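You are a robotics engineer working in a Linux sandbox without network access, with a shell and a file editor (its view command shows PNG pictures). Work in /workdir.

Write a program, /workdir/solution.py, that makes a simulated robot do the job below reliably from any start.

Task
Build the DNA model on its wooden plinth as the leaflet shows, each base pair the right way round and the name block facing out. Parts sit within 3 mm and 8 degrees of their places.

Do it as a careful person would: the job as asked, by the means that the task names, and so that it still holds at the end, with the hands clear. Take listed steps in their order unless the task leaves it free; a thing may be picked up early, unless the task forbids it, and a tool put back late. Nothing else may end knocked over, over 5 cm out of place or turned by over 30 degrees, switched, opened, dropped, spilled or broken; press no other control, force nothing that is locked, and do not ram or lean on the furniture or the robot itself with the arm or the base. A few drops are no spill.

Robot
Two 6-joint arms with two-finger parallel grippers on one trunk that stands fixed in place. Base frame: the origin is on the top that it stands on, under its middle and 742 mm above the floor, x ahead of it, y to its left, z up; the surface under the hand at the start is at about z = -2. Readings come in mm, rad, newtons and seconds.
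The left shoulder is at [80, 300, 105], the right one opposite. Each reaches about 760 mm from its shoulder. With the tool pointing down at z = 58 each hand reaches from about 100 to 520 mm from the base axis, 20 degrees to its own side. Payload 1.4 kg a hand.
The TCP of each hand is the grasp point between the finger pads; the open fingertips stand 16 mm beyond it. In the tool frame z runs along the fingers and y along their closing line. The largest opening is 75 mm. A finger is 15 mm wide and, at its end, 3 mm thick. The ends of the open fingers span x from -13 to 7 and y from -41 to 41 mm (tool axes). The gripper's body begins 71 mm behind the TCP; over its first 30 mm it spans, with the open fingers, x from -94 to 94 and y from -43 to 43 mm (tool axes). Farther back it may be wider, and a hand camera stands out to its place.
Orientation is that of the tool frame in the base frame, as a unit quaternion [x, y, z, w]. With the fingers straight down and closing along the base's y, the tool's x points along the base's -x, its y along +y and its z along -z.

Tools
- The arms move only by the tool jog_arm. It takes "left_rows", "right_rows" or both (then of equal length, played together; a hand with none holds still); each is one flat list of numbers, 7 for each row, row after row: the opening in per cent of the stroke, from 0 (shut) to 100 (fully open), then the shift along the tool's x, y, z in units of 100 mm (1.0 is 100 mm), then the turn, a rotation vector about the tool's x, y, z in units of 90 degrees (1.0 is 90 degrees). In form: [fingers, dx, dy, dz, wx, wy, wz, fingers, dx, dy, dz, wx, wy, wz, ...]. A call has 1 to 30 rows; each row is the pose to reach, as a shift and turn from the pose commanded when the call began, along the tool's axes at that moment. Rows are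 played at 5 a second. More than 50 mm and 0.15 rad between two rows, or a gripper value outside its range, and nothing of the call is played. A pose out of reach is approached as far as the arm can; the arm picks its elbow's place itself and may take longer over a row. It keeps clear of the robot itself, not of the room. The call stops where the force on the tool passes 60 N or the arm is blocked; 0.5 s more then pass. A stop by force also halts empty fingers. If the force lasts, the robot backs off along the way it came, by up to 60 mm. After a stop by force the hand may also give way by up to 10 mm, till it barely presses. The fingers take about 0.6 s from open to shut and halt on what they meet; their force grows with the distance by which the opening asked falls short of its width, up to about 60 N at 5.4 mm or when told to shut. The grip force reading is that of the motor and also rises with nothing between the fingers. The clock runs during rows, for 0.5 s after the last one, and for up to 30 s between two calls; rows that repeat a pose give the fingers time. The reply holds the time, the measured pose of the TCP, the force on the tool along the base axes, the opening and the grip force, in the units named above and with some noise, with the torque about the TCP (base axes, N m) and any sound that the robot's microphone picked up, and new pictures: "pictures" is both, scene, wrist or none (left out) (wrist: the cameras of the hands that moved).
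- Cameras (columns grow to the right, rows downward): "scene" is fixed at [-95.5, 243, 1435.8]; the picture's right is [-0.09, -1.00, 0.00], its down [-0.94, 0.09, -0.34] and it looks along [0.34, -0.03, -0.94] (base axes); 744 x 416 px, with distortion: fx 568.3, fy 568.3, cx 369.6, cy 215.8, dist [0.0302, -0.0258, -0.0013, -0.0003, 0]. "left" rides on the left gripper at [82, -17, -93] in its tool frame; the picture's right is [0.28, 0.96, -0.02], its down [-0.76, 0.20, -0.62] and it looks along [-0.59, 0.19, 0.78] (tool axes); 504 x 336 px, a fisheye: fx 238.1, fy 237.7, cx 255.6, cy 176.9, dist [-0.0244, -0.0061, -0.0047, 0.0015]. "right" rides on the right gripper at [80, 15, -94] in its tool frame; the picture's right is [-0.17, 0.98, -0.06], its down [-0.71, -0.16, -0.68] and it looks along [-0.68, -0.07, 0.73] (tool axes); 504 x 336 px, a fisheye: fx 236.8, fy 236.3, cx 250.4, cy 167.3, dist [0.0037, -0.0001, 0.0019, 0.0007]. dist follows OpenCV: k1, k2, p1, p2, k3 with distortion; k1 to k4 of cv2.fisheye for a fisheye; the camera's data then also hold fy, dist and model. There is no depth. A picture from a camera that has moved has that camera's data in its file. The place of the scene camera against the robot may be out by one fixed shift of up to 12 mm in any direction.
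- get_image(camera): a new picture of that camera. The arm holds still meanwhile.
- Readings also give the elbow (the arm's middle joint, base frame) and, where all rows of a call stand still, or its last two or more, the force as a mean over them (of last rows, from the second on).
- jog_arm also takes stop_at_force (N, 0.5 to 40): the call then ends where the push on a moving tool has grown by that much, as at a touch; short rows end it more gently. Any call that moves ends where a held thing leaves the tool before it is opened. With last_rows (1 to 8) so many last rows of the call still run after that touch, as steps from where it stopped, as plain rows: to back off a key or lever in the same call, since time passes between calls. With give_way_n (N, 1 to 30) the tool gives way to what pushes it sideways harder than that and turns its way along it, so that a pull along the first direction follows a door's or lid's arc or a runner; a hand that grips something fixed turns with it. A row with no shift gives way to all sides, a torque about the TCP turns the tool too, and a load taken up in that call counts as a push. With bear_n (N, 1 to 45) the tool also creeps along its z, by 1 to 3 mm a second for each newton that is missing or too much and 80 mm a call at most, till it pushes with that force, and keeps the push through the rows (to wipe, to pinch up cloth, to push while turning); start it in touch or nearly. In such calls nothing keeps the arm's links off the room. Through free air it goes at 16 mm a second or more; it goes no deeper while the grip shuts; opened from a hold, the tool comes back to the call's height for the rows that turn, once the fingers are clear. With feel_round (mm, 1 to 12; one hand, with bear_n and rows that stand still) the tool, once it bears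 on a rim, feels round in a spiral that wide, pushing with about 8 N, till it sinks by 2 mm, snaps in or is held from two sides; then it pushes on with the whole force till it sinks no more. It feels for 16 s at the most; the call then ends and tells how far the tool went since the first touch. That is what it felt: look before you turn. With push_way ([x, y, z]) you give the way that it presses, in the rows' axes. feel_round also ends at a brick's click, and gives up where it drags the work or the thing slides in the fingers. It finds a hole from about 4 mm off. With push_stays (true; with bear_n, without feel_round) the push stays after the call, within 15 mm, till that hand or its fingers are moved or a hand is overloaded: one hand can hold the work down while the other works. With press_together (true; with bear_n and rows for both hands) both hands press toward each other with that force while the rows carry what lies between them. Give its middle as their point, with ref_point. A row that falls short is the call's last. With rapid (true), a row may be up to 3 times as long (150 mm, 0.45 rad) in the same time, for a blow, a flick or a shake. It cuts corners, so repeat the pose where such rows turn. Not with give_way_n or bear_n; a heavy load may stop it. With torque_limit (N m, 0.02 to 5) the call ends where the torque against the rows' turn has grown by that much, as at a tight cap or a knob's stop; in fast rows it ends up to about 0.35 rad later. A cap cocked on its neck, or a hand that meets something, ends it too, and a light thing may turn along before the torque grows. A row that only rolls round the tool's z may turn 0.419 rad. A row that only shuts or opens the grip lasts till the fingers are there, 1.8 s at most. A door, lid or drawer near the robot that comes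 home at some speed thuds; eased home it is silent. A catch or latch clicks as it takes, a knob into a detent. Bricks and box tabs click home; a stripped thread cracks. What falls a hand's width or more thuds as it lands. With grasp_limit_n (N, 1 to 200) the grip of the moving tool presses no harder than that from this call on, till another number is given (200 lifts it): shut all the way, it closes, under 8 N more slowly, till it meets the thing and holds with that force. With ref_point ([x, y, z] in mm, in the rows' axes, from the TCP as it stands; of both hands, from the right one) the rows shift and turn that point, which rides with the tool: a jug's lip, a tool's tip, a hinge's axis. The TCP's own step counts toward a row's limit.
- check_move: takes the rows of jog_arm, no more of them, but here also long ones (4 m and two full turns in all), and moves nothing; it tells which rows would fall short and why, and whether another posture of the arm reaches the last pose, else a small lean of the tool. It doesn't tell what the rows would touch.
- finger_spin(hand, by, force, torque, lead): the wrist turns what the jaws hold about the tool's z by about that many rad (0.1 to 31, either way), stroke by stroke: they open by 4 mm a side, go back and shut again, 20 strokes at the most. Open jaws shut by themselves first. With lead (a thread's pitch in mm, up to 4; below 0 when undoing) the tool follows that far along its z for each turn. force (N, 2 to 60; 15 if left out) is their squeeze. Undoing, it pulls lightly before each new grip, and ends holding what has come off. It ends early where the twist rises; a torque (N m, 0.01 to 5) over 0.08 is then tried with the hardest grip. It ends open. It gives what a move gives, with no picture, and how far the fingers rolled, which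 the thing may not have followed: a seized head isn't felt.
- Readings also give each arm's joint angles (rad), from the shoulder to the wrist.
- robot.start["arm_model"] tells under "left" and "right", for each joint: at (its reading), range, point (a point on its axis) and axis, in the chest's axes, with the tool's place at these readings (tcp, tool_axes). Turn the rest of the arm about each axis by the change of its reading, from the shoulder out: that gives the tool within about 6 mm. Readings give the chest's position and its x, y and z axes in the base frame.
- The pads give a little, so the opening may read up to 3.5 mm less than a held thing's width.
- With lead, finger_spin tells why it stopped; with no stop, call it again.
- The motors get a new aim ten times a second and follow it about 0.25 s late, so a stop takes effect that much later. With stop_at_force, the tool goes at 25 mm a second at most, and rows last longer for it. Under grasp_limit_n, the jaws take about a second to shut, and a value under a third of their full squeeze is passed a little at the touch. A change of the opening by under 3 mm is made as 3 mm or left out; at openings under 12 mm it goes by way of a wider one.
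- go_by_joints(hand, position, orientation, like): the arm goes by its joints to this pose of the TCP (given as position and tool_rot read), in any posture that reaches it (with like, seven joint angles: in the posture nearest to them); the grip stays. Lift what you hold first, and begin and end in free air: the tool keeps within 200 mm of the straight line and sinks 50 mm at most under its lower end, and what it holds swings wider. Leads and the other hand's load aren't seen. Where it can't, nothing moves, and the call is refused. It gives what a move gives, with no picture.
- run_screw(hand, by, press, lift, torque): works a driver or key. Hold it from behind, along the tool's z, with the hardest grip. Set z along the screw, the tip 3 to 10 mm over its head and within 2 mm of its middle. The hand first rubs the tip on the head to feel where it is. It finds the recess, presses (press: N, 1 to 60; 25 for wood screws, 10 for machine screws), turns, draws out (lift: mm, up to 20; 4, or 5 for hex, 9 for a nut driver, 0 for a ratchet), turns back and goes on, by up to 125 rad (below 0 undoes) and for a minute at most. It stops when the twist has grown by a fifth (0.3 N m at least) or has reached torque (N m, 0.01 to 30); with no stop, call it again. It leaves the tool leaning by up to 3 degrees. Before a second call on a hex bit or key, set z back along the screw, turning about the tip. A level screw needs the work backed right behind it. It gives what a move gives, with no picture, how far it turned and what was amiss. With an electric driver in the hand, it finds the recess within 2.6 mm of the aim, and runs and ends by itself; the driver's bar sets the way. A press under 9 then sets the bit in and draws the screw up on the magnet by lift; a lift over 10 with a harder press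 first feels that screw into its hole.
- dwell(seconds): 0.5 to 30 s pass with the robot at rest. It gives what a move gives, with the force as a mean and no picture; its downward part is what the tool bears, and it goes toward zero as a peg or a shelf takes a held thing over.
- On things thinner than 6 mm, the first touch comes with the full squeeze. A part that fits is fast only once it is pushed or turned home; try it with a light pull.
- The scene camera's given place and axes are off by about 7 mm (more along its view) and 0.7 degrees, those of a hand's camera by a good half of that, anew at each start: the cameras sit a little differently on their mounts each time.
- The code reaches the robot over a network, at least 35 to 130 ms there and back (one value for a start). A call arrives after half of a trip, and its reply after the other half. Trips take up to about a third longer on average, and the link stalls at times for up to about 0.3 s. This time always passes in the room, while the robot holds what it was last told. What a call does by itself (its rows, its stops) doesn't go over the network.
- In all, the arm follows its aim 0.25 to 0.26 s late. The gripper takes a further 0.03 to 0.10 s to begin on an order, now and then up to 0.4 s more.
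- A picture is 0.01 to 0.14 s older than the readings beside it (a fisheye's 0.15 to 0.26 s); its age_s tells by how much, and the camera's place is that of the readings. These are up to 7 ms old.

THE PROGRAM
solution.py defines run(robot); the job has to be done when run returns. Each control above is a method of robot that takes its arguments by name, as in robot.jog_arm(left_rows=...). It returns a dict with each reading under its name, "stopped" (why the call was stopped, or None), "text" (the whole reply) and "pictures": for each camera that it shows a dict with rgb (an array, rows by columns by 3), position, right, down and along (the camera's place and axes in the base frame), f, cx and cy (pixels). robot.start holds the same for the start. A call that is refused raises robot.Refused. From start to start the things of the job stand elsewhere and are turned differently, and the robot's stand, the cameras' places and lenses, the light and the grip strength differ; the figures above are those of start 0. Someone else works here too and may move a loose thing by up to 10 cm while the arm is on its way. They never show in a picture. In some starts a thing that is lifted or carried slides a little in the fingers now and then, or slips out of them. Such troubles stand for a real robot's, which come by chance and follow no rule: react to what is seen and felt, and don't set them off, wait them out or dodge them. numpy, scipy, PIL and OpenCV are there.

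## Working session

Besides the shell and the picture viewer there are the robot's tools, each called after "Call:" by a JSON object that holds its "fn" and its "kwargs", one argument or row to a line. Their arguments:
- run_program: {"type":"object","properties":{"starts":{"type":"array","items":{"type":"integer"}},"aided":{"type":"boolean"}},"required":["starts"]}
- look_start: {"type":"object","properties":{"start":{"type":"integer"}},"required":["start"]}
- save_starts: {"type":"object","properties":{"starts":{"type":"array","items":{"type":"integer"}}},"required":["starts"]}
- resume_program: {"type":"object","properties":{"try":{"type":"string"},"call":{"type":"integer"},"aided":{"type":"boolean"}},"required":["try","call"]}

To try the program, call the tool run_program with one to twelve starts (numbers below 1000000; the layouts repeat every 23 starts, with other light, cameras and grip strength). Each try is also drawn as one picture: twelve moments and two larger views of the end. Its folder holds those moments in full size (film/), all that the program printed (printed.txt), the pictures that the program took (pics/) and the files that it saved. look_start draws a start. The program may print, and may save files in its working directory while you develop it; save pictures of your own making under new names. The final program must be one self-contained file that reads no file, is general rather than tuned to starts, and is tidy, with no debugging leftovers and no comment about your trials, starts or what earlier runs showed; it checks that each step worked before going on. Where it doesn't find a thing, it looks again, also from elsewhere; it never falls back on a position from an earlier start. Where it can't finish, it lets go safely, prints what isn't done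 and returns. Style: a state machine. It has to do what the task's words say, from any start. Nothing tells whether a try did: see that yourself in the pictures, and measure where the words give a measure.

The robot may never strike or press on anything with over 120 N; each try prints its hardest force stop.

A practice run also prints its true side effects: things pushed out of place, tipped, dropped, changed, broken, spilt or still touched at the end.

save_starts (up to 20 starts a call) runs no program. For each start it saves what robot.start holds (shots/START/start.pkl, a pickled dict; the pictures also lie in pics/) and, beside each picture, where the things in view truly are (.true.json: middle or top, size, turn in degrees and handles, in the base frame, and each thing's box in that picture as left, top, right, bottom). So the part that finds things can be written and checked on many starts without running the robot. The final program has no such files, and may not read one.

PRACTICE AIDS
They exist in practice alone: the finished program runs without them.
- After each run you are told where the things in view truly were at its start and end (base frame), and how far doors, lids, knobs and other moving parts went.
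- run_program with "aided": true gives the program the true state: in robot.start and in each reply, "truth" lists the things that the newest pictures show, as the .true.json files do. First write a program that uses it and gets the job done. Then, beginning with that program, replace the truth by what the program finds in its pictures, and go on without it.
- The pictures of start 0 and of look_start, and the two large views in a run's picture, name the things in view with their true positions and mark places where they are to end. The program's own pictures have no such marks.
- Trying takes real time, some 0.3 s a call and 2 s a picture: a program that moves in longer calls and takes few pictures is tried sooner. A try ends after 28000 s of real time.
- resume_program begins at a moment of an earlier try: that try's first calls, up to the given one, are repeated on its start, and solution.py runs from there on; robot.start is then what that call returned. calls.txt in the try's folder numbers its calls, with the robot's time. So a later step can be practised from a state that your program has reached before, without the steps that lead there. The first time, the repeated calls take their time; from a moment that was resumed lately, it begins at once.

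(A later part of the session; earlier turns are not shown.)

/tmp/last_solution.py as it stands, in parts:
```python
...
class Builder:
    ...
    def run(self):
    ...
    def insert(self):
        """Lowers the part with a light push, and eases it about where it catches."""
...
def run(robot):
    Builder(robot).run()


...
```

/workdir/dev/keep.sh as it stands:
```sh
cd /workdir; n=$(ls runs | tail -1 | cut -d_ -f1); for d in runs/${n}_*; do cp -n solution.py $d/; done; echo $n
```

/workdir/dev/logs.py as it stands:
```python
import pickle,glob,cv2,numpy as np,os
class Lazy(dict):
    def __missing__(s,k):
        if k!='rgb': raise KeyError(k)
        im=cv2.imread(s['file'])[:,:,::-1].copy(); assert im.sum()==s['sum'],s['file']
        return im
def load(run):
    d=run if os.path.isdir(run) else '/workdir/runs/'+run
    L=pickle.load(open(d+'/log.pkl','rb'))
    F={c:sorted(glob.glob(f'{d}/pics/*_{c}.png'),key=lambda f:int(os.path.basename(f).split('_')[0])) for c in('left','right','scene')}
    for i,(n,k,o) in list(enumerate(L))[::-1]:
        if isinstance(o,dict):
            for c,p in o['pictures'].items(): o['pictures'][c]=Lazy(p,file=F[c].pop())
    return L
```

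Call:
{"fn": "run_program", "kwargs": {
  "starts": [51,61,65,66,67,68,49,52,56,46],
  "aided": true
}}

```text
start 51: the program ran to its end; ended at 850 s after 419 calls; force stops 0; side effects: none; picture: runs/022_start51/film.png
truly, at the start (base frame, mm): model plinth middle [222.0, -231.0, 19.0], turned -94.0 degrees; name block middle [320.0, -634.0, 3.0], turned -146.0 degrees; backbone rung middle [333.0, -90.0, 6.0], turned 179.0 degrees; green and red base pair middle [218.0, -478.0, -2.0], turned 4.0 degrees; backbone rung middle [133.0, 183.0, 6.0], turned 61.0 degrees; green and red base pair middle [399.0, -439.0, -2.0], turned 175.0 degrees; backbone rung middle [224.0, 80.0, 6.0], turned 0.0 degrees; yellow and blue base pair middle [204.0, -339.0, -2.0], turned -21.0 degrees; backbone rung middle [54.0, -166.0, 6.0], turned -5.0 degrees; yellow and blue base pair middle [374.0, -494.0, -2.0], turned -45.0 degrees; backbone rung middle [424.0, -230.0, 6.0], turned 154.0 degrees; yellow and blue base pair middle [325.0, -344.0, -2.0], turned 159.0 degrees; backbone rung middle [507.0, -46.0, 6.0], turned -24.0 degrees; green and red base pair middle [433.0, -326.0, -2.0], turned 4.0 degrees; backbone rung middle [497.0, 115.0, 6.0], turned -23.0 degrees; green and red base pair middle [342.0, -396.0, -2.0], turned -7.0 degrees
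truly, at the end (base frame, mm): model plinth middle [222.0, -231.0, 19.0], turned -94.0 degrees; name block middle [172.0, -228.0, 23.0], turned -94.0 degrees; backbone rung middle [222.0, -231.0, 67.0], turned 102.0 degrees; green and red base pair middle [223.0, -231.0, 174.0], turned 138.0 degrees; backbone rung middle [223.0, -231.0, 155.0], turned -78.0 degrees; green and red base pair middle [222.0, -231.0, 51.0], turned -114.0 degrees; backbone rung middle [222.0, -231.0, 85.0], turned -42.0 degrees; yellow and blue base pair middle [222.0, -231.0, 121.0], turned -150.0 degrees; backbone rung middle [222.0, -231.0, 120.0], turned 30.0 degrees; yellow and blue base pair middle [222.0, -231.0, 104.0], turned -6.0 degrees; backbone rung middle [222.0, -231.0, 50.0], turned -114.0 degrees; yellow and blue base pair middle [222.0, -231.0, 86.0], turned -42.0 degrees; backbone rung middle [222.0, -231.0, 138.0], turned 66.0 degrees; green and red base pair middle [223.0, -231.0, 157.0], turned 102.0 degrees; backbone rung middle [223.0, -231.0, 173.0], turned -42.0 degrees; green and red base pair middle [222.0, -231.0, 69.0], turned 102.0 degrees
30 moves 3 setbacks; Not done: cap is not in.

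start 61: the program ran to its end; ended at 738 s after 351 calls; force stops 0; side effects: none; picture: runs/022_start61/film.png
truly, at the start (base frame, mm): model plinth middle [244.0, 171.0, 16.0], turned -86.0 degrees; name block middle [386.0, -198.0, 0.0], turned 15.0 degrees; green and red base pair middle [233.0, 23.0, -6.0], turned -169.0 degrees; backbone rung middle [279.0, 381.0, 3.0], turned -23.0 degrees; green and red base pair middle [248.0, -158.0, -6.0], turned 27.0 degrees; backbone rung middle [402.0, 666.0, 3.0], turned -122.0 degrees; yellow and blue base pair middle [366.0, -124.0, -6.0], turned -175.0 degrees; backbone rung middle [183.0, 588.0, 3.0], turned 119.0 degrees; yellow and blue base pair middle [381.0, 34.0, -6.0], turned -16.0 degrees; backbone rung middle [389.0, 145.0, 3.0], turned -61.0 degrees; yellow and blue base pair middle [332.0, 3.0, -6.0], turned 175.0 degrees; backbone rung middle [411.0, 337.0, 3.0], turned -114.0 degrees; green and red base pair middle [148.0, -46.0, -6.0], turned -3.0 degrees; backbone rung middle [516.0, 434.0, 3.0], turned 17.0 degrees; green and red base pair middle [376.0, -37.0, -6.0], turned 10.0 degrees; backbone rung middle [411.0, 542.0, 3.0], turned -13.0 degrees
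truly, at the end (base frame, mm): model plinth middle [244.0, 171.0, 16.0], turned -86.0 degrees; name block middle [193.0, 167.0, 20.0], turned -86.0 degrees; backbone rung middle [245.0, 171.0, 154.0], turned 110.0 degrees; green and red base pair middle [244.0, 171.0, 48.0], turned -106.0 degrees; backbone rung middle [245.0, 171.0, 65.0], turned -70.0 degrees; green and red base pair middle [245.0, 171.0, 174.0], turned 147.0 degrees; backbone rung middle [246.0, 171.0, 172.0], turned 147.0 degrees; yellow and blue base pair middle [245.0, 171.0, 102.0], turned 1.0 degrees; backbone rung middle [245.0, 171.0, 119.0], turned 38.0 degrees; yellow and blue base pair middle [245.0, 171.0, 84.0], turned -34.0 degrees; backbone rung middle [245.0, 170.0, 83.0], turned -34.0 degrees; yellow and blue base pair middle [245.0, 171.0, 120.0], turned -142.0 degrees; backbone rung middle [244.0, 171.0, 47.0], turned -106.0 degrees; green and red base pair middle [246.0, 171.0, 156.0], turned 110.0 degrees; backbone rung middle [245.0, 170.0, 136.0], turned -106.0 degrees; green and red base pair middle [246.0, 170.0, 138.0], turned -106.0 degrees
24 moves 1 setbacks; The model is built.

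start 65: the program ran to its end; ended at 755 s after 345 calls; force stops 0; side effects: none; picture: runs/022_start65/film.png
truly, at the start (base frame, mm): model plinth middle [275.0, 252.0, 22.0], turned -85.0 degrees; name block middle [254.0, -143.0, 4.0], turned 19.0 degrees; backbone rung middle [232.0, 366.0, 8.0], turned 3.0 degrees; green and red base pair middle [238.0, 81.0, -1.0], turned 14.0 degrees; backbone rung middle [213.0, 461.0, 8.0], turned 17.0 degrees; green and red base pair middle [244.0, 12.0, -1.0], turned -178.0 degrees; backbone rung middle [43.0, 487.0, 8.0], turned 12.0 degrees; yellow and blue base pair middle [268.0, 138.0, -1.0], turned -7.0 degrees; backbone rung middle [213.0, 603.0, 8.0], turned 179.0 degrees; yellow and blue base pair middle [288.0, -83.0, -1.0], turned -179.0 degrees; backbone rung middle [414.0, 340.0, 8.0], turned 12.0 degrees; yellow and blue base pair middle [141.0, -26.0, -1.0], turned -148.0 degrees; backbone rung middle [403.0, 455.0, 8.0], turned 14.0 degrees; green and red base pair middle [377.0, -28.0, -1.0], turned -17.0 degrees; backbone rung middle [387.0, 535.0, 8.0], turned -13.0 degrees; green and red base pair middle [399.0, 113.0, -1.0], turned 1.0 degrees
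truly, at the end (base frame, mm): model plinth middle [275.0, 252.0, 22.0], turned -85.0 degrees; name block middle [220.0, 248.0, 26.0], turned -85.0 degrees; backbone rung middle [275.0, 252.0, 56.0], turned -105.0 degrees; green and red base pair middle [276.0, 251.0, 174.0], turned 112.0 degrees; backbone rung middle [275.0, 252.0, 95.0], turned -33.0 degrees; green and red base pair middle [275.0, 252.0, 76.0], turned 111.0 degrees; backbone rung middle [276.0, 251.0, 172.0], turned -68.0 degrees; yellow and blue base pair middle [275.0, 252.0, 96.0], turned -33.0 degrees; backbone rung middle [276.0, 251.0, 153.0], turned 76.0 degrees; yellow and blue base pair middle [276.0, 251.0, 135.0], turned -141.0 degrees; backbone rung middle [275.0, 252.0, 75.0], turned 111.0 degrees; yellow and blue base pair middle [276.0, 252.0, 213.0], turned 2.0 degrees; backbone rung middle [275.0, 252.0, 114.0], turned 3.0 degrees; green and red base pair middle [276.0, 252.0, 193.0], turned 147.0 degrees; backbone rung middle [275.0, 251.0, 133.0], turned -141.0 degrees; green and red base pair middle [275.0, 252.0, 154.0], turned -104.0 degrees
23 moves 1 setbacks; The model is built.

start 66: the program ran to its end; ended at 808 s after 376 calls; force stops 0; side effects: none; picture: runs/022_start66/film.png
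truly, at the start (base frame, mm): model plinth middle [308.0, -142.0, 18.0], turned -86.0 degrees; name block middle [394.0, -469.0, 2.0], turned -12.0 degrees; backbone rung middle [302.0, -13.0, 5.0], turned 14.0 degrees; green and red base pair middle [298.0, -324.0, -4.0], turned 7.0 degrees; backbone rung middle [285.0, 83.0, 5.0], turned 12.0 degrees; green and red base pair middle [315.0, -509.0, -4.0], turned 21.0 degrees; backbone rung middle [299.0, 183.0, 5.0], turned 27.0 degrees; yellow and blue base pair middle [296.0, -388.0, -4.0], turned -10.0 degrees; backbone rung middle [573.0, 187.0, 5.0], turned 119.0 degrees; yellow and blue base pair middle [290.0, -282.0, -4.0], turned 175.0 degrees; backbone rung middle [461.0, -95.0, 5.0], turned -51.0 degrees; yellow and blue base pair middle [252.0, -422.0, -4.0], turned 172.0 degrees; backbone rung middle [448.0, 9.0, 5.0], turned -171.0 degrees; green and red base pair middle [443.0, -441.0, -4.0], turned -12.0 degrees; backbone rung middle [402.0, 361.0, 5.0], turned 134.0 degrees; green and red base pair middle [415.0, -335.0, -4.0], turned 6.0 degrees
truly, at the end (base frame, mm): model plinth middle [308.0, -142.0, 18.0], turned -86.0 degrees; name block middle [257.0, -145.0, 22.0], turned -87.0 degrees; backbone rung middle [308.0, -142.0, 49.0], turned 74.0 degrees; green and red base pair middle [308.0, -143.0, 139.0], turned -106.0 degrees; backbone rung middle [308.0, -142.0, 102.0], turned 2.0 degrees; green and red base pair middle [308.0, -142.0, 50.0], turned -106.0 degrees; backbone rung middle [308.0, -143.0, 174.0], turned -34.0 degrees; yellow and blue base pair middle [308.0, -141.0, 86.0], turned -34.0 degrees; backbone rung middle [308.0, -143.0, 156.0], turned 110.0 degrees;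 yellow and blue base pair middle [308.0, -142.0, 104.0], turned 2.0 degrees; backbone rung middle [308.0, -142.0, 67.0], turned -70.0 degrees; yellow and blue base pair middle [308.0, -142.0, 193.0], turned 2.0 degrees; backbone rung middle [308.0, -142.0, 120.0], turned -142.0 degrees; green and red base pair middle [308.0, -143.0, 175.0], turned 146.0 degrees; backbone rung middle [308.0, -142.0, 192.0], turned 2.0 degrees; green and red base pair middle [309.0, -143.0, 157.0], turned 110.0 degrees
27 moves 2 setbacks; The model is built.

start 67: the program ran to its end; ended at 819 s after 371 calls; force stops 0; side effects: none; picture: runs/022_start67/film.png
truly, at the start (base frame, mm): model plinth middle [304.0, 191.0, 22.0], turned -96.0 degrees; name block middle [456.0, -157.0, 4.0], turned -23.0 degrees; backbone rung middle [189.0, 348.0, 8.0], turned -118.0 degrees; green and red base pair middle [146.0, 28.0, -2.0], turned -18.0 degrees; backbone rung middle [438.0, 718.0, 8.0], turned -166.0 degrees; green and red base pair middle [402.0, -57.0, -2.0], turned -164.0 degrees; backbone rung middle [354.0, 483.0, 8.0], turned 31.0 degrees; yellow and blue base pair middle [266.0, 55.0, -2.0], turned 5.0 degrees; backbone rung middle [152.0, 469.0, 8.0], turned -2.0 degrees; yellow and blue base pair middle [436.0, -92.0, -2.0], turned 13.0 degrees; backbone rung middle [414.0, 319.0, 8.0], turned -154.0 degrees; yellow and blue base pair middle [418.0, 7.0, -2.0], turned -8.0 degrees; backbone rung middle [464.0, 153.0, 8.0], turned 122.0 degrees; green and red base pair middle [408.0, 73.0, -2.0], turned -11.0 degrees; backbone rung middle [603.0, 443.0, 8.0], turned -69.0 degrees; green and red base pair middle [290.0, 0.0, -2.0],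 turned -177.0 degrees
truly, at the end (base frame, mm): model plinth middle [304.0, 191.0, 22.0], turned -96.0 degrees; name block middle [248.0, 196.0, 27.0], turned -96.0 degrees; backbone rung middle [304.0, 191.0, 96.0], turned 136.0 degrees; green and red base pair middle [305.0, 191.0, 176.0], turned 100.0 degrees; backbone rung middle [305.0, 191.0, 194.0], turned 136.0 degrees; green and red base pair middle [305.0, 191.0, 156.0], turned -116.0 degrees; backbone rung middle [305.0, 191.0, 115.0], turned -8.0 degrees; yellow and blue base pair middle [305.0, 191.0, 97.0], turned -44.0 degrees; backbone rung middle [305.0, 191.0, 135.0], turned -152.0 degrees; yellow and blue base pair middle [305.0, 191.0, 216.0], turned -8.0 degrees; backbone rung middle [304.0, 191.0, 56.0], turned -116.0 degrees; yellow and blue base pair middle [305.0, 191.0, 137.0], turned -152.0 degrees; backbone rung middle [304.0, 191.0, 76.0], turned 100.0 degrees; green and red base pair middle [304.0, 191.0, 58.0], turned -116.0 degrees; backbone rung middle [305.0, 191.0, 175.0], turned -80.0 degrees; green and red base pair middle [304.0, 191.0, 77.0], turned 100.0 degrees
24 moves 1 setbacks; The model is built.

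start 68: the program ran to its end; ended at 772 s after 356 calls; force stops 0; side effects: none; picture: runs/022_start68/film.png
truly, at the start (base frame, mm): model plinth middle [370.0, 276.0, 25.0], turned -98.0 degrees; name block middle [349.0, -140.0, 9.0], turned -39.0 degrees; backbone rung middle [204.0, 327.0, 12.0], turned -9.0 degrees; green and red base pair middle [196.0, -43.0, 4.0], turned -34.0 degrees; backbone rung middle [214.0, 398.0, 12.0], turned -12.0 degrees; green and red base pair middle [242.0, -131.0, 4.0], turned 24.0 degrees; backbone rung middle [223.0, 549.0, 12.0], turned 133.0 degrees; yellow and blue base pair middle [344.0, -53.0, 4.0], turned 178.0 degrees; backbone rung middle [240.0, 700.0, 12.0], turned 17.0 degrees; yellow and blue base pair middle [469.0, 67.0, 4.0], turned 176.0 degrees; backbone rung middle [624.0, 489.0, 12.0], turned 64.0 degrees; yellow and blue base pair middle [202.0, 176.0, 4.0], turned -160.0 degrees; backbone rung middle [489.0, 441.0, 12.0], turned -8.0 degrees; green and red base pair middle [221.0, 91.0, 4.0], turned -143.0 degrees; backbone rung middle [433.0, 572.0, 12.0], turned 112.0 degrees; green and red base pair middle [416.0, 129.0, 4.0], turned 156.0 degrees
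truly, at the end (base frame, mm): model plinth middle [370.0, 276.0, 25.0], turned -98.0 degrees; name block middle [321.0, 282.0, 29.0], turned -97.0 degrees; backbone rung middle [371.0, 276.0, 55.0], turned -117.0 degrees; green and red base pair middle [370.0, 275.0, 161.0], turned 98.0 degrees; backbone rung middle [370.0, 276.0, 72.0], turned -82.0 degrees; green and red base pair middle [370.0, 275.0, 179.0], turned 135.0 degrees; backbone rung middle [370.0, 275.0, 90.0], turned 134.0 degrees; yellow and blue base pair middle [370.0, 276.0, 126.0], turned -154.0 degrees; backbone rung middle [370.0, 275.0, 142.0], turned -118.0 degrees; yellow and blue base pair middle [370.0, 276.0, 109.0], turned -10.0 degrees; backbone rung middle [370.0, 274.0, 195.0], turned 170.0 degrees; yellow and blue base pair middle [370.0, 275.0, 91.0], turned -46.0 degrees; backbone rung middle [370.0, 275.0, 107.0], turned -10.0 degrees; green and red base pair middle [371.0, 275.0, 74.0], turned 98.0 degrees; backbone rung middle [370.0, 275.0, 125.0], turned 26.0 degrees; green and red base pair middle [371.0, 276.0, 56.0], turned -117.0 degrees
25 moves 1 setbacks; The model is built.

start 49: the program ran to its end; ended at 91 s after 39 calls; force stops 0; side effects: none; picture: runs/022_start49/film.png
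truly, at the start (base frame, mm): model plinth middle [358.0, -193.0, 17.0], turned -90.0 degrees; name block middle [619.0, -547.0, 1.0], turned 108.0 degrees; backbone rung middle [156.0, -76.0, 4.0], turned 74.0 degrees; green and red base pair middle [238.0, -350.0, -4.0], turned -165.0 degrees; backbone rung middle [424.0, 299.0, 4.0], turned -150.0 degrees; green and red base pair middle [449.0, -500.0, -4.0], turned -166.0 degrees; backbone rung middle [217.0, 68.0, 4.0], turned 180.0 degrees; yellow and blue base pair middle [295.0, -580.0, -4.0], turned -153.0 degrees; backbone rung middle [158.0, 192.0, 4.0], turned 62.0 degrees; yellow and blue base pair middle [460.0, -342.0, -4.0], turned 34.0 degrees; backbone rung middle [485.0, -216.0, 4.0], turned -70.0 degrees; yellow and blue base pair middle [472.0, -427.0, -4.0], turned -159.0 degrees; backbone rung middle [435.0, -44.0, 4.0], turned 67.0 degrees; green and red base pair middle [253.0, -401.0, -4.0], turned -3.0 degrees; backbone rung middle [563.0, 111.0, 4.0], turned 7.0 degrees; green and red base pair middle [373.0, -381.0, -4.0], turned -7.0 degrees
truly, at the end (base frame, mm): model plinth middle [358.0, -193.0, 17.0], turned -90.0 degrees; name block middle [619.0, -547.0, 1.0], turned 108.0 degrees; backbone rung middle [156.0, -76.0, 4.0], turned 74.0 degrees; green and red base pair middle [238.0, -350.0, -4.0], turned -165.0 degrees; backbone rung middle [466.0, 334.0, 4.0], turned -152.0 degrees; green and red base pair middle [449.0, -500.0, -4.0], turned -166.0 degrees; backbone rung middle [217.0, 68.0, 4.0], turned 180.0 degrees; yellow and blue base pair middle [295.0, -580.0, -4.0], turned -153.0 degrees; backbone rung middle [158.0, 192.0, 4.0], turned 62.0 degrees; yellow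 and blue base pair middle [460.0, -342.0, -4.0], turned 34.0 degrees; backbone rung middle [485.0, -216.0, 4.0], turned -70.0 degrees; yellow and blue base pair middle [472.0, -427.0, -4.0], turned -159.0 degrees; backbone rung middle [435.0, -44.0, 4.0], turned 67.0 degrees; green and red base pair middle [253.0, -401.0, -4.0], turned -3.0 degrees; backbone rung middle [563.0, 111.0, 4.0], turned 7.0 degrees; green and red base pair middle [373.0, -381.0, -4.0], turned -7.0 degrees
0 moves 11 setbacks; Not done: name block is not in; rung 1 is not in; base pair 1 is not i

start 52: the program ran to its end; ended at 696 s after 343 calls; force stops 0; side effects: none; picture: runs/022_start52/film.png
truly, at the start (base frame, mm): model plinth middle [294.0, 204.0, 24.0], turned -96.0 degrees; name block middle [433.0, -141.0, 7.0], turned -2.0 degrees; backbone rung middle [260.0, 353.0, 10.0], turned -4.0 degrees; green and red base pair middle [383.0, -96.0, 1.0], turned 175.0 degrees; backbone rung middle [410.0, 398.0, 10.0], turned -74.0 degrees; green and red base pair middle [479.0, 79.0, 1.0], turned 5.0 degrees; backbone rung middle [217.0, 424.0, 10.0], turned -1.0 degrees; yellow and blue base pair middle [422.0, -38.0, 1.0], turned 1.0 degrees; backbone rung middle [357.0, 521.0, 10.0], turned -160.0 degrees; yellow and blue base pair middle [214.0, -97.0, 1.0], turned -2.0 degrees; backbone rung middle [424.0, 206.0, 10.0], turned -72.0 degrees; yellow and blue base pair middle [199.0, -45.0, 1.0], turned -2.0 degrees; backbone rung middle [532.0, 369.0, 10.0], turned 176.0 degrees; green and red base pair middle [281.0, 73.0, 1.0], turned -4.0 degrees; backbone rung middle [249.0, 668.0, 10.0], turned -48.0 degrees; green and red base pair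 middle [408.0, 29.0, 1.0], turned 9.0 degrees
truly, at the end (base frame, mm): model plinth middle [294.0, 204.0, 24.0], turned -96.0 degrees; name block middle [240.0, 210.0, 28.0], turned -96.0 degrees; backbone rung middle [294.0, 204.0, 76.0], turned -80.0 degrees; green and red base pair middle [294.0, 205.0, 172.0], turned 100.0 degrees; backbone rung middle [294.0, 205.0, 94.0], turned -44.0 degrees; green and red base pair middle [294.0, 205.0, 191.0], turned 137.0 degrees; backbone rung middle [294.0, 204.0, 113.0], turned -8.0 degrees; yellow and blue base pair middle [294.0, 205.0, 134.0], turned -152.0 degrees; backbone rung middle [294.0, 205.0, 132.0], turned -152.0 degrees; yellow and blue base pair middle [294.0, 204.0, 115.0], turned -8.0 degrees; backbone rung middle [294.0, 204.0, 57.0], turned -116.0 degrees; yellow and blue base pair middle [294.0, 204.0, 96.0], turned -44.0 degrees; backbone rung middle [294.0, 205.0, 170.0], turned 101.0 degrees; green and red base pair middle [294.0, 205.0, 58.0], turned -116.0 degrees; backbone rung middle [294.0, 205.0, 151.0], turned -116.0 degrees; green and red base pair middle [294.0, 205.0, 153.0], turned -116.0 degrees
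20 moves 1 setbacks; Not done: rung 9 is not in; base pair 9 is not in; cap is not in.

start 56: the program ran to its end; ended at 741 s after 355 calls; force stops 0; side effects: none; picture: runs/022_start56/film.png
truly, at the start (base frame, mm): model plinth middle [372.0, -162.0, 20.0], turned -73.0 degrees; name block middle [535.0, -498.0, 3.0], turned -57.0 degrees; backbone rung middle [168.0, -82.0, 6.0], turned -174.0 degrees; green and red base pair middle [217.0, -393.0, -2.0], turned 13.0 degrees; backbone rung middle [343.0, 10.0, 6.0], turned 2.0 degrees; green and red base pair middle [448.0, -266.0, -2.0], turned -175.0 degrees; backbone rung middle [406.0, 317.0, 6.0], turned 15.0 degrees; yellow and blue base pair middle [214.0, -284.0, -2.0], turned 26.0 degrees; yellow and blue base pair middle [487.0, -396.0, -2.0], turned 15.0 degrees; backbone rung middle [518.0, -134.0, 6.0], turned -107.0 degrees; yellow and blue base pair middle [320.0, -331.0, -2.0], turned -153.0 degrees; backbone rung middle [341.0, 146.0, 6.0], turned -160.0 degrees; green and red base pair middle [425.0, -326.0, -2.0], turned -180.0 degrees; backbone rung middle [556.0, 31.0, 6.0], turned 9.0 degrees; green and red base pair middle [245.0, -457.0, -2.0], turned -159.0 degrees; backbone rung middle [451.0, 166.0, 6.0], turned -90.0 degrees
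truly, at the end (base frame, mm): model plinth middle [372.0, -162.0, 20.0], turned -73.0 degrees; name block middle [321.0, -178.0, 24.0], turned -72.0 degrees; backbone rung middle [371.0, -161.0, 71.0], turned 123.0 degrees; green and red base pair middle [372.0, -161.0, 165.0], turned 123.0 degrees; backbone rung middle [371.0, -161.0, 52.0], turned -93.0 degrees; green and red base pair middle [372.0, -161.0, 54.0], turned -93.0 degrees; backbone rung middle [372.0, -161.0, 201.0], turned 16.0 degrees; yellow and blue base pair middle [372.0, -161.0, 91.0], turned -20.0 degrees; backbone rung middle [371.0, -161.0, 89.0], turned -21.0 degrees; yellow and blue base pair middle [372.0, -161.0, 203.0], turned 16.0 degrees; backbone rung middle [372.0, -161.0, 108.0], turned -164.0 degrees; yellow and blue base pair middle [372.0, -161.0, 128.0], turned -128.0 degrees; backbone rung middle [372.0, -161.0, 127.0], turned -128.0 degrees; green and red base pair middle [372.0, -161.0, 72.0], turned 123.0 degrees; backbone rung middle [372.0, -161.0, 145.0], turned 87.0 degrees; green and red base pair middle [372.0, -161.0, 184.0], turned 159.0 degrees
23 moves 1 setbacks; The model is built.

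start 46: the program ran to its end; ended at 811 s after 397 calls; force stops 0; side effects: none; picture: runs/022_start46/film.png
truly, at the start (base frame, mm): model plinth middle [342.0, 211.0, 24.0], turned -99.0 degrees; name block middle [467.0, -135.0, 8.0], turned -24.0 degrees; backbone rung middle [166.0, 218.0, 11.0], turned -75.0 degrees; green and red base pair middle [170.0, -49.0, 2.0], turned 29.0 degrees; backbone rung middle [352.0, 415.0, 11.0], turned 11.0 degrees; green and red base pair middle [417.0, 96.0, 2.0], turned -2.0 degrees; backbone rung middle [277.0, 540.0, 11.0], turned 3.0 degrees; yellow and blue base pair middle [228.0, 83.0, 2.0], turned -29.0 degrees; backbone rung middle [173.0, 642.0, 11.0], turned -102.0 degrees; yellow and blue base pair middle [441.0, 5.0, 2.0], turned -162.0 degrees; backbone rung middle [489.0, 265.0, 11.0], turned 77.0 degrees; yellow and blue base pair middle [365.0, -98.0, 2.0], turned -179.0 degrees; backbone rung middle [488.0, 456.0, 11.0], turned 22.0 degrees; green and red base pair middle [215.0, 29.0, 2.0], turned -3.0 degrees; backbone rung middle [426.0, 663.0, 11.0], turned 69.0 degrees; green and red base pair middle [425.0, -50.0, 2.0], turned 2.0 degrees
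truly, at the end (base frame, mm): model plinth middle [342.0, 211.0, 24.0], turned -99.0 degrees; name block middle [290.0, 219.0, 29.0], turned -99.0 degrees; backbone rung middle [342.0, 211.0, 56.0], turned -119.0 degrees; green and red base pair middle [342.0, 211.0, 76.0], turned 97.0 degrees; backbone rung middle [342.0, 211.0, 93.0], turned -47.0 degrees; green and red base pair middle [342.0, 211.0, 57.0], turned -119.0 degrees; backbone rung middle [303.0, 304.0, 14.0], turned 3.0 degrees; yellow and blue base pair middle [342.0, 211.0, 94.0], turned -47.0 degrees; backbone rung middle [342.0, 210.0, 129.0], turned -155.0 degrees; yellow and blue base pair middle [342.0, 210.0, 131.0], turned -155.0 degrees; backbone rung middle [342.0, 211.0, 74.0], turned 97.0 degrees; yellow and blue base pair middle [365.0, -98.0, 2.0], turned -179.0 degrees; backbone rung middle [342.0, 211.0, 111.0], turned -11.0 degrees; green and red base pair middle [342.0, 210.0, 168.0], turned 97.0 degrees; backbone rung middle [342.0, 210.0, 148.0], turned 61.0 degrees; green and red base pair middle [342.0, 211.0, 186.0], turned 133.0 degrees
20 moves 2 setbacks; Not done: rung 9 is not in; base pair 9 is not in; cap is not in.
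```

```bash
cd /workdir; sh dev/keep.sh; for s in 51 52 46; do echo == $s; tail -32 runs/022_start$s/trace.txt | cut -c1-150; done; echo; head -20 runs/022_start49/trace.txt | cut -c1-120; for s in 61 65 66 67 68 56 52 46 51; do echo $s $(grep Setback runs/022_start$s/trace.txt | cut -c9-); done
```

```text
022
== 51
  [344] approach [-2.    1.55  1.42] F [1.9 0.1 5.7] q 0.87/213 0.38/113!
  [351] direct cost 3.67 ideal 1.58 
[351] t=706 MOVE right G-C pair [ 300. -560.   -6.] -> base pair 9 w 20.4 lean -25
  [353] approach [ 1.54  1.2  33.33] F [ 1.2 -1.  -0.3] q 0.93/195 -!
  [354] approach [-0.57 -0.05 -0.02] F [-0.5  0.1  2.5] q 0.76/165 -!
  [359] align [-0.25  0.45 18.5 ] [-0.09  0.07  0.16] F [-0.5  0.8 -0.1] q 0.92/136 0.88/110
  [361] insert 4.91 [-0.33 -0.58  5.15] [-0.15 -0.26  0.21] F [ 0.9 -0.3  0.5] q 0.92/136 0.88/110
  [362] insert -1.85 [-0.59 -0.38 -0.1 ] [ 0.06 -0.49  0.08] F [ 1.7 -1.3  2.2] q 0.92/136 0.88/110
  [363] insert -3.00 [-0.15 -0.05  0.21] [-0.1  -0.34 -0.07] F [-0.2 -0.1  2.6] q 0.80/122 0.79/89
  [365] released [-0.27  0.2   0.22] [-0.01 -0.18 -0.19] [-0.25 -0.5 ] F [ 0.  -0.1 -1.4] q 0.95/159 0.94/112
  [365] relay cost 1.47 direct inf ideal 0.37 
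[365] t=730 MOVE right cap [ 228. -417.   -6.] -> [ 380. -420.] w 27.6 lean 0
  [367] approach [-2.25  1.65 33.41] F [-0.6  1.3  0.8] q 1.00/71 -!
  [368] approach [-1.38 -0.95 -1.24] F [0.8 0.3 0.3] q 0.67/76 -!
  [375] slot -62.00 0.98 
  [383] direct cost 1.92 ideal 0.37 
[383] t=776 MOVE right cap [ 380. -419.   -6.] -> cap w 27.6 lean -20
  [385] approach [ 0.06  1.91 33.08] F [ 0.  -0.7  1.1] q 1.00/74 -!
  [386] approach [-0.17  0.06  0.19] F [ 1.1  0.2 -0.3] q 0.95/78 -!
  [391] align [0.17 0.2  4.66] [-2.07  3.24 -0.  ] F [ 0.  -0.6 -0.9] q 0.67/49 0.80/80
  [393] insert -3.00 [ 0.41 -0.43 -0.25] [-1.2   2.19  0.04] F [ 0.  -1.6  2.5] q 0.75/40 0.82/74
  [395] released [ 0.32 -0.25 -0.33] [-0.25  0.13 -0.03] [-0.28 -0.45] F [0.4 0.5 0.1] q 0.73/66 0.88/75
  [395] thumb 23 -7.64 
  [400] thumb on [-7.6 -4.2 -2.5] [0.9 0.1 3.4] 
  [402] insert 4.60 F [ 0.1  0.7 -0.9] q 0.81/67 0.85/81
  [405] thumb on [-7.78 -2.61 -2.96] [-0.7 -0.9  3. ] 
  [407] insert 4.57 F [ 0.3 -1.1 -0.9] q 0.82/68 0.84/80
  [410] thumb on [-7.78 -2.23 -2.68] [-0.3 -0.8  2.5] 
  [412] insert 4.43 F [ 0.   0.2 -0.4] q 0.64/69 0.85/81
  [415] thumb on [-7.92 -1.56 -2.57] [-0.7 -0.4  2.5] 
  [417] insert 4.34 F [ 0.6 -0.2 -1.1] q 0.66/73 0.81/75
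Not done: cap is not in.
== 52
[270] t=552 MOVE left A-T pair [479.  79.  -3.] -> [400. 100.] w 22.0 lean -20
  [272] approach [ 0.13  3.53 36.51] F [ 0.   0.8 -0.1] q 0.97/201 -!
  [273] approach [ 0.82 -2.59  0.82] F [-0.4 -0.2  0.9] q 0.87/184 -!
  [280] direct cost 6.01 ideal 4.97 
[280] t=572 MOVE left A-T pair [400. 101.  -3.] -> base pair 8 w 22.0 lean -10
  [282] approach [-0.7  -2.09 37.15] F [0.4 0.1 1.1] q 0.97/176 -!
  [283] approach [-0.01  0.24  0.96] F [ 0.4 -0.1  0.1] q 0.89/195 -!
  [288] align [-1.07 -0.85 18.91] [-0.61  2.6   0.1 ] F [1.1 0.3 0.7] q 0.80/153 0.87/90
  [289] align [ 0.55  0.01 18.81] [-0.42  1.78  0.11] F [-0.5  0.  -1.5] q 0.85/147 0.88/82
  [291] insert 5.50 [-0.28 -0.04  5.13] [-0.22  0.03 -0.08] F [0.6 0.1 1.4] q 0.85/147 0.88/82
  [292] insert -1.87 [ 0.64 -0.35  0.17] [-0.32  0.61  0.03] F [ 0.9 -0.4  2.4] q 0.85/147 0.88/82
  [293] insert -3.00 [0.19 0.01 0.17] [-0.13  0.49 -0.14] F [ 0.9 -0.4  4.1] q 0.80/102 0.72/119
  [295] released [0.3  0.13 0.09] [-0.    0.17  0.24] [-0.28 -0.45] F [0.3 0.6 0. ] q 0.93/122 0.86/135
  [295] SEARCH ['rung'] 
  [299] slid A-T pair 0.25 0.70 [ 0.19  0.25 -1.34] [1.14 1.99 0.42] 
  [299] SEARCH ['rung'] 
  [301] slid A-T pair 0.91 1.00 [-1.8   0.44 -0.08] [-3.33 -1.12  1.87] 
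  [301] SEARCH ['rung'] 
  [305] SEARCH ['rung'] 
  [309] SEARCH ['rung'] 
  [313] SEARCH ['rung'] 
  [317] SEARCH ['rung'] 
  [321] SEARCH ['rung'] 
  [325] SEARCH ['rung'] 
  [327] SEARCH ['rung'] 
  [329] SEARCH ['rung'] 
  [331] SEARCH ['rung'] 
  [335] SEARCH ['rung'] 
  [337] SEARCH ['rung'] 
The rung was not found.
  [343] final base pair 8 [-1.1   2.08 -0.11] [-2.86  1.06  1.93] 
Not done: rung 9 is not in; base pair 9 is not in; cap is not in.
== 46
  [312] SEARCH ['rung'] 
  [316] SEARCH ['rung'] 
  [320] relay cost 3.27 direct inf ideal 1.38 
[320] t=651 MOVE right A-T pair [425. -49.  -2.] -> [240. -20.] w 21.2 lean -10
  [324] approach [-2.87 -0.56 31.58] F [-3.1 -2.6 -0.3] q 0.93/216 -!
  [325] approach [ 2.28  2.1  -0.09] F [-0.1  0.9  0.2] q 0.83/215 -!
  [326] approach [ 1.3   0.97 -1.14] F [1.2 1.3 1.3] q 0.86/211 -!
  [333] direct cost 2.48 ideal 1.38 
[333] t=680 MOVE left A-T pair [240. -16.  -2.] -> base pair 8 w 21.2 lean -15
  [337] approach [-2.4   2.8  34.29] F [-0.2  0.9  0.3] q 0.91/171 -!
  [338] approach [-0.85  0.02  0.01] F [0.2 0.2 0.6] q 0.90/194 -!
  [343] align [-0.53 -0.77 19.73] [-0.3   1.32  0.13] F [ 0.  -0.7  1.4] q 0.92/156 0.82/89
  [345] insert 6.31 [ 0.1  -0.48  6.33] [ 0.02 -0.1   0.28] F [ 2.1 -0.1  1.1] q 0.92/156 0.82/89
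  [346] insert -0.67 [-0.75 -0.85 -0.29] [ 0.01 -0.12  0.17] F [ 1.1 -0.3  1.1] q 0.92/156 0.82/89
  [347] insert -3.00 [-0.99 -0.15 -0.14] [-0.22  0.5  -0.15] F [1.2 0.  2.2] q 0.91/98 0.68/107
  [349] released [ 0.03 -0.01  0.18] [ 0.12  0.25 -0.13] [ 0.11 -0.09] F [ 0.4  0.2 -0.9] q 0.96/129 0.86/124
  [349] SEARCH ['rung'] 
  [351] SEARCH ['rung'] 
  [355] SEARCH ['rung'] 
  [357] SEARCH ['rung'] 
  [361] SEARCH ['rung'] 
  [365] SEARCH ['rung'] 
  [367] SEARCH ['rung'] 
  [371] SEARCH ['rung'] 
  [375] SEARCH ['rung'] 
  [377] SEARCH ['rung'] 
  [381] SEARCH ['rung'] 
  [385] SEARCH ['rung'] 
  [387] SEARCH ['rung'] 
  [391] SEARCH ['rung'] 
The rung was not found.
Not done: rung 9 is not in; base pair 9 is not in; cap is not in.

  [7] block guess [ 564. -385.] 0.05 
  [7] block guess [ 619.5 -550. ] 0.03 
  [7] block guess [ 564.  -254.5] 0.01 
  [7] block guess [ 25.5 194. ] 0.01 
  [7] block guess [ 156.  -830.5] 0.00 
  [7] block guess [ 51. 167.] -0.01 
  [9] lettering 1.00 0.01 1.00 [  0.17 174.82 106.93] 
  [9] direct cost inf ideal 0.75 
  [9] direct cost inf ideal 0.75 
Setback: no hand can bring name block to its place
  [9] SEARCH [] 
  [11] direct cost inf ideal 0.75 
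  [11] direct cost inf ideal 0.75 
Setback: no hand can bring name block to its place
  [11] SEARCH [] 
  [15] direct cost inf ideal 0.75 
  [15] direct cost inf ideal 0.75 
Setback: no hand can bring name block to its place
  [15] SEARCH [] 
  [17] direct cost inf ideal 0.75 
61 the rung is not where it was
65 name block does not sit right
66 the jaws did not shut on the rung the cap is not where it was
67 the rung and its place do not show as they should
68 the rung is not where it was
56 the rung is not where it was
52 the arm was stopped: stopped in row 17 (left hand): the held thing left the tool; the commanded pose is now the measured one
46 the arm was stopped: stopped in row 12 (left hand): the held thing left the tool; the commanded pose is now the measured one the arm was stopped: stopped in row 18 (left hand): the held thing left the tool; the commanded pose is now the measured one
51 the arm was stopped: stopped in row 5 (right hand): the held thing left the tool; the commanded pose is now the measured one the rung is not where it was base pair 7 does not sit right
```

```bash
cd /workdir && for s in 51 52 46; do echo == $s; grep -B4 -A7 "^STOPPED" runs/022_start$s/trace.txt | cut -c1-130; done; cat dev/show.py | head -20; ls runs/022_start52/film; python - <<'E'
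import sys; sys.path.insert(0,'dev')
from logs import *
for s in (51,52,46):
    L=load(f'022_start{s}')
    for i,(n,k,o) in enumerate(L):
        if isinstance(o,dict) and o.get('stopped'):
            sd='left' if 'left_rows' in k else 'right'; print(s,i,o[sd+'_position'],o[sd+'_finger_gap'],o['clock']-L[i-2][2]['clock'],[l for l in o['text'].split('\n') if not l.startswith(('left','right','chest','clock'))])
E
```

```text
== 51
  [39] direct cost 0.92 ideal 0.08 
[39] t=84 MOVE right rung [334. -90.  -5.] -> rung 1 w 9.4 lean 0
  [41] approach [-0.78  0.28 34.33] F [-1.6 -0.8 -0.1] q 0.90/231 0.90/105
  [42] approach [ 0.98 -0.37  0.47] F [0.3 0.8 0.3] q 0.85/233 -!
STOPPED 44 stopped in row 5 (right hand): the held thing left the tool; the commanded pose is now the measured one
Setback: the arm was stopped: stopped in row 5 (right hand): the held thing left the tool; the commanded pose is now the measured 
  [44] LOSE rung [333. -90.  26.] 13 
  [46] ADD rung [334. -91.  -5.] 0.05 
  [46] direct cost 0.94 ideal 0.08 
[46] t=98 MOVE right rung [ 425. -230.   -5.] -> rung 1 w 9.4 lean 0
  [49] approach [-1.46  1.51 34.76] F [-1.5 -0.1  0. ] q 0.95/242 -!
  [50] approach [ 1.2  -0.37  0.15] F [-0.2 -1.   0.5] q 0.87/240 -!
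== 52
  [233] direct cost 3.09 ideal 0.19 
[233] t=477 MOVE left rung [453. 651.  -3.] -> rung 8 w 10.2 lean -25
  [235] approach [ 2.31 -2.17 35.73] F [-2.  -2.1 -0.4] q 0.86/238 -!
  [236] approach [0.57 0.7  1.11] F [0.6 0.4 0.7] q 0.89/240 -!
STOPPED 240 stopped in row 17 (left hand): the held thing left the tool; the commanded pose is now the measured one
  TEXT 240 heard: thud
Setback: the arm was stopped: stopped in row 17 (left hand): the held thing left the tool; the commanded pose is now the measured 
  [240] LOSE rung [325. 314. 206.] 25 
  [242] SEARCH ['rung'] 
  [247] SEARCH ['rung'] 
  [249] direct cost 6.51 ideal 2.90 
[249] t=510 MOVE right rung [ 449. -276.   -3.] -> rung 8 w 16.3 lean -45
== 46
  [105] direct cost 1.34 ideal 0.00 
[105] t=219 MOVE left rung [275. 539.  -2.] -> rung 4 w 9.8 lean 0
  [107] approach [-1.98 -4.89 35.06] F [-0.4 -0.8 -0.4] q 0.84/234 -!
  [108] approach [0.07 0.53 0.31] F [0.  0.5 1.1] q 0.83/239 -!
STOPPED 112 stopped in row 12 (left hand): the held thing left the tool; the commanded pose is now the measured one
  TEXT 112 heard: thud
Setback: the arm was stopped: stopped in row 12 (left hand): the held thing left the tool; the commanded pose is now the measured 
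  [112] LOSE rung [318. 283. 129.] 16 
  [114] SEARCH ['rung'] 
  [117] SEARCH ['rung'] 
  [121] direct cost 2.27 ideal 0.33 
[121] t=247 MOVE left rung [486. 457.  -2.] -> rung 4 w 15.7 lean 0
--
  [233] direct cost 2.91 ideal 1.82 
[233] t=462 MOVE left A-T pair [215.  28.  -2.] -> base pair 6 w 21.2 lean 15
  [237] approach [ 0.18 -0.   34.38] F [-1.1  0.8 -0.3] q 0.87/164 -!
  [238] approach [-0.78  0.97  0.38] F [ 1.5 -0.4  4.1] q 0.85/177 -!
STOPPED 242 stopped in row 18 (left hand): the held thing left the tool; the commanded pose is now the measured one
  TEXT 242 heard: thud
Setback: the arm was stopped: stopped in row 18 (left hand): the held thing left the tool; the commanded pose is now the measured 
  [242] LOSE A-T pair [377.  41. 160.] 55 
  [244] ADD A-T pair [383.  25.  -2.] 0.01 
  [244] direct cost 3.64 ideal 1.92 
[244] t=485 MOVE left A-T pair [252. -62.  -2.] -> base pair 6 w 21.2 lean -15
  [247] approach [ 1.15  0.8  36.16] F [ 1.7 -1.9  1.1] q 0.90/172 0.00/0!
import sys,cv2,numpy as np
# usage: show.py out scale cols files...   (hand pictures are turned upright)
out,sc,cols=sys.argv[1],float(sys.argv[2]),int(sys.argv[3])
ims=[]
for f in sys.argv[4:]:
    crop=None
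    if '@' in f: f,c=f.split('@'); crop=list(map(int,c.split(',')))
    im=cv2.imread(f)
    if 'left' in f or 'right' in f: im=im[::-1,::-1]
    if crop: im=im[crop[1]:crop[1]+crop[3],crop[0]:crop[0]+crop[2]]
    im=cv2.resize(im,None,fx=sc,fy=sc,interpolation=cv2.INTER_CUBIC if sc>1 else cv2.INTER_AREA)
    cv2.putText(im,f.split('/')[-1][:-4],(3,14),0,.5,(0,255,255),1)
    ims.append(im)
h=max(i.shape[0] for i in ims);w=max(i.shape[1] for i in ims)
ims=[cv2.copyMakeBorder(i,0,h-i.shape[0],0,w-i.shape[1],0) for i in ims]
while len(ims)%cols: ims.append(ims[0]*0)
cv2.imwrite(out,np.vstack([np.hstack(ims[i:i+cols]) for i in range(0,len(ims),cols)]))
00_0s.png
01_30s.png
02_65s.png
03_90s.png
04_127s.png
05_163s.png
06_232s.png
07_288s.png
08_400s.png
09_495s.png
10_659s.png
11_696s.png
51 44 [335.2, -95.2, 53.5] 0.0 3.0999999999999943 ['stopped in row 5 (right hand): the held thing left the tool; the commanded pose is now the measured one']
52 240 [326.1, 315.4, 238.8] 0.0 4.600000000000023 ['heard: thud', 'stopped in row 17 (left hand): the held thing left the tool; the commanded pose is now the measured one']
46 112 [318.4, 280.0, 156.2] 0.0 3.200000000000017 ['heard: thud', 'stopped in row 12 (left hand): the held thing left the tool; the commanded pose is now the measured one']
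46 242 [371.9, 48.3, 173.9] 0.0 4.5 ['heard: thud', 'stopped in row 18 (left hand): the held thing left the tool; the commanded pose is now the measured one']
```

```bash
cd /workdir && cat dev/pic.py | head -12; python dev/show.py view/a.png 1 2 runs/022_start52/film/11_696s.png runs/022_start46/film/11_*.png; python - <<'E'
import sys; sys.path.insert(0,'dev')
from logs import *
import subprocess
fs=[]
for s,a in ((52,242),(46,114)):
    L=load(f'022_start{s}')
    f=[p['file'] for n,k,o in L[a:] if isinstance(o,dict) for p in o['pictures'].values()]
    fs+=f[:3]
subprocess.run(['python','dev/show.py','view/b.png','1','3']+fs)
E
```

```text
# pic.py RUN scale cols call[@x,y,w,h]...
import sys,subprocess
sys.path.insert(0,'/workdir/dev')
from logs import load
F=[]
for a in sys.argv[3:]:
    if a.startswith('runs'): L=load(a); continue
    c,*r=a.split('@'); c=int(c)
    while isinstance(L[c][2],str) or not L[c][2]['pictures']: c+=1
    F+=[p['file']+''.join('@'+x for x in r) for p in L[c][2]['pictures'].values()]
subprocess.run(['python','/workdir/dev/show.py','/workdir/view/a.png',sys.argv[1],sys.argv[2]]+F)
```

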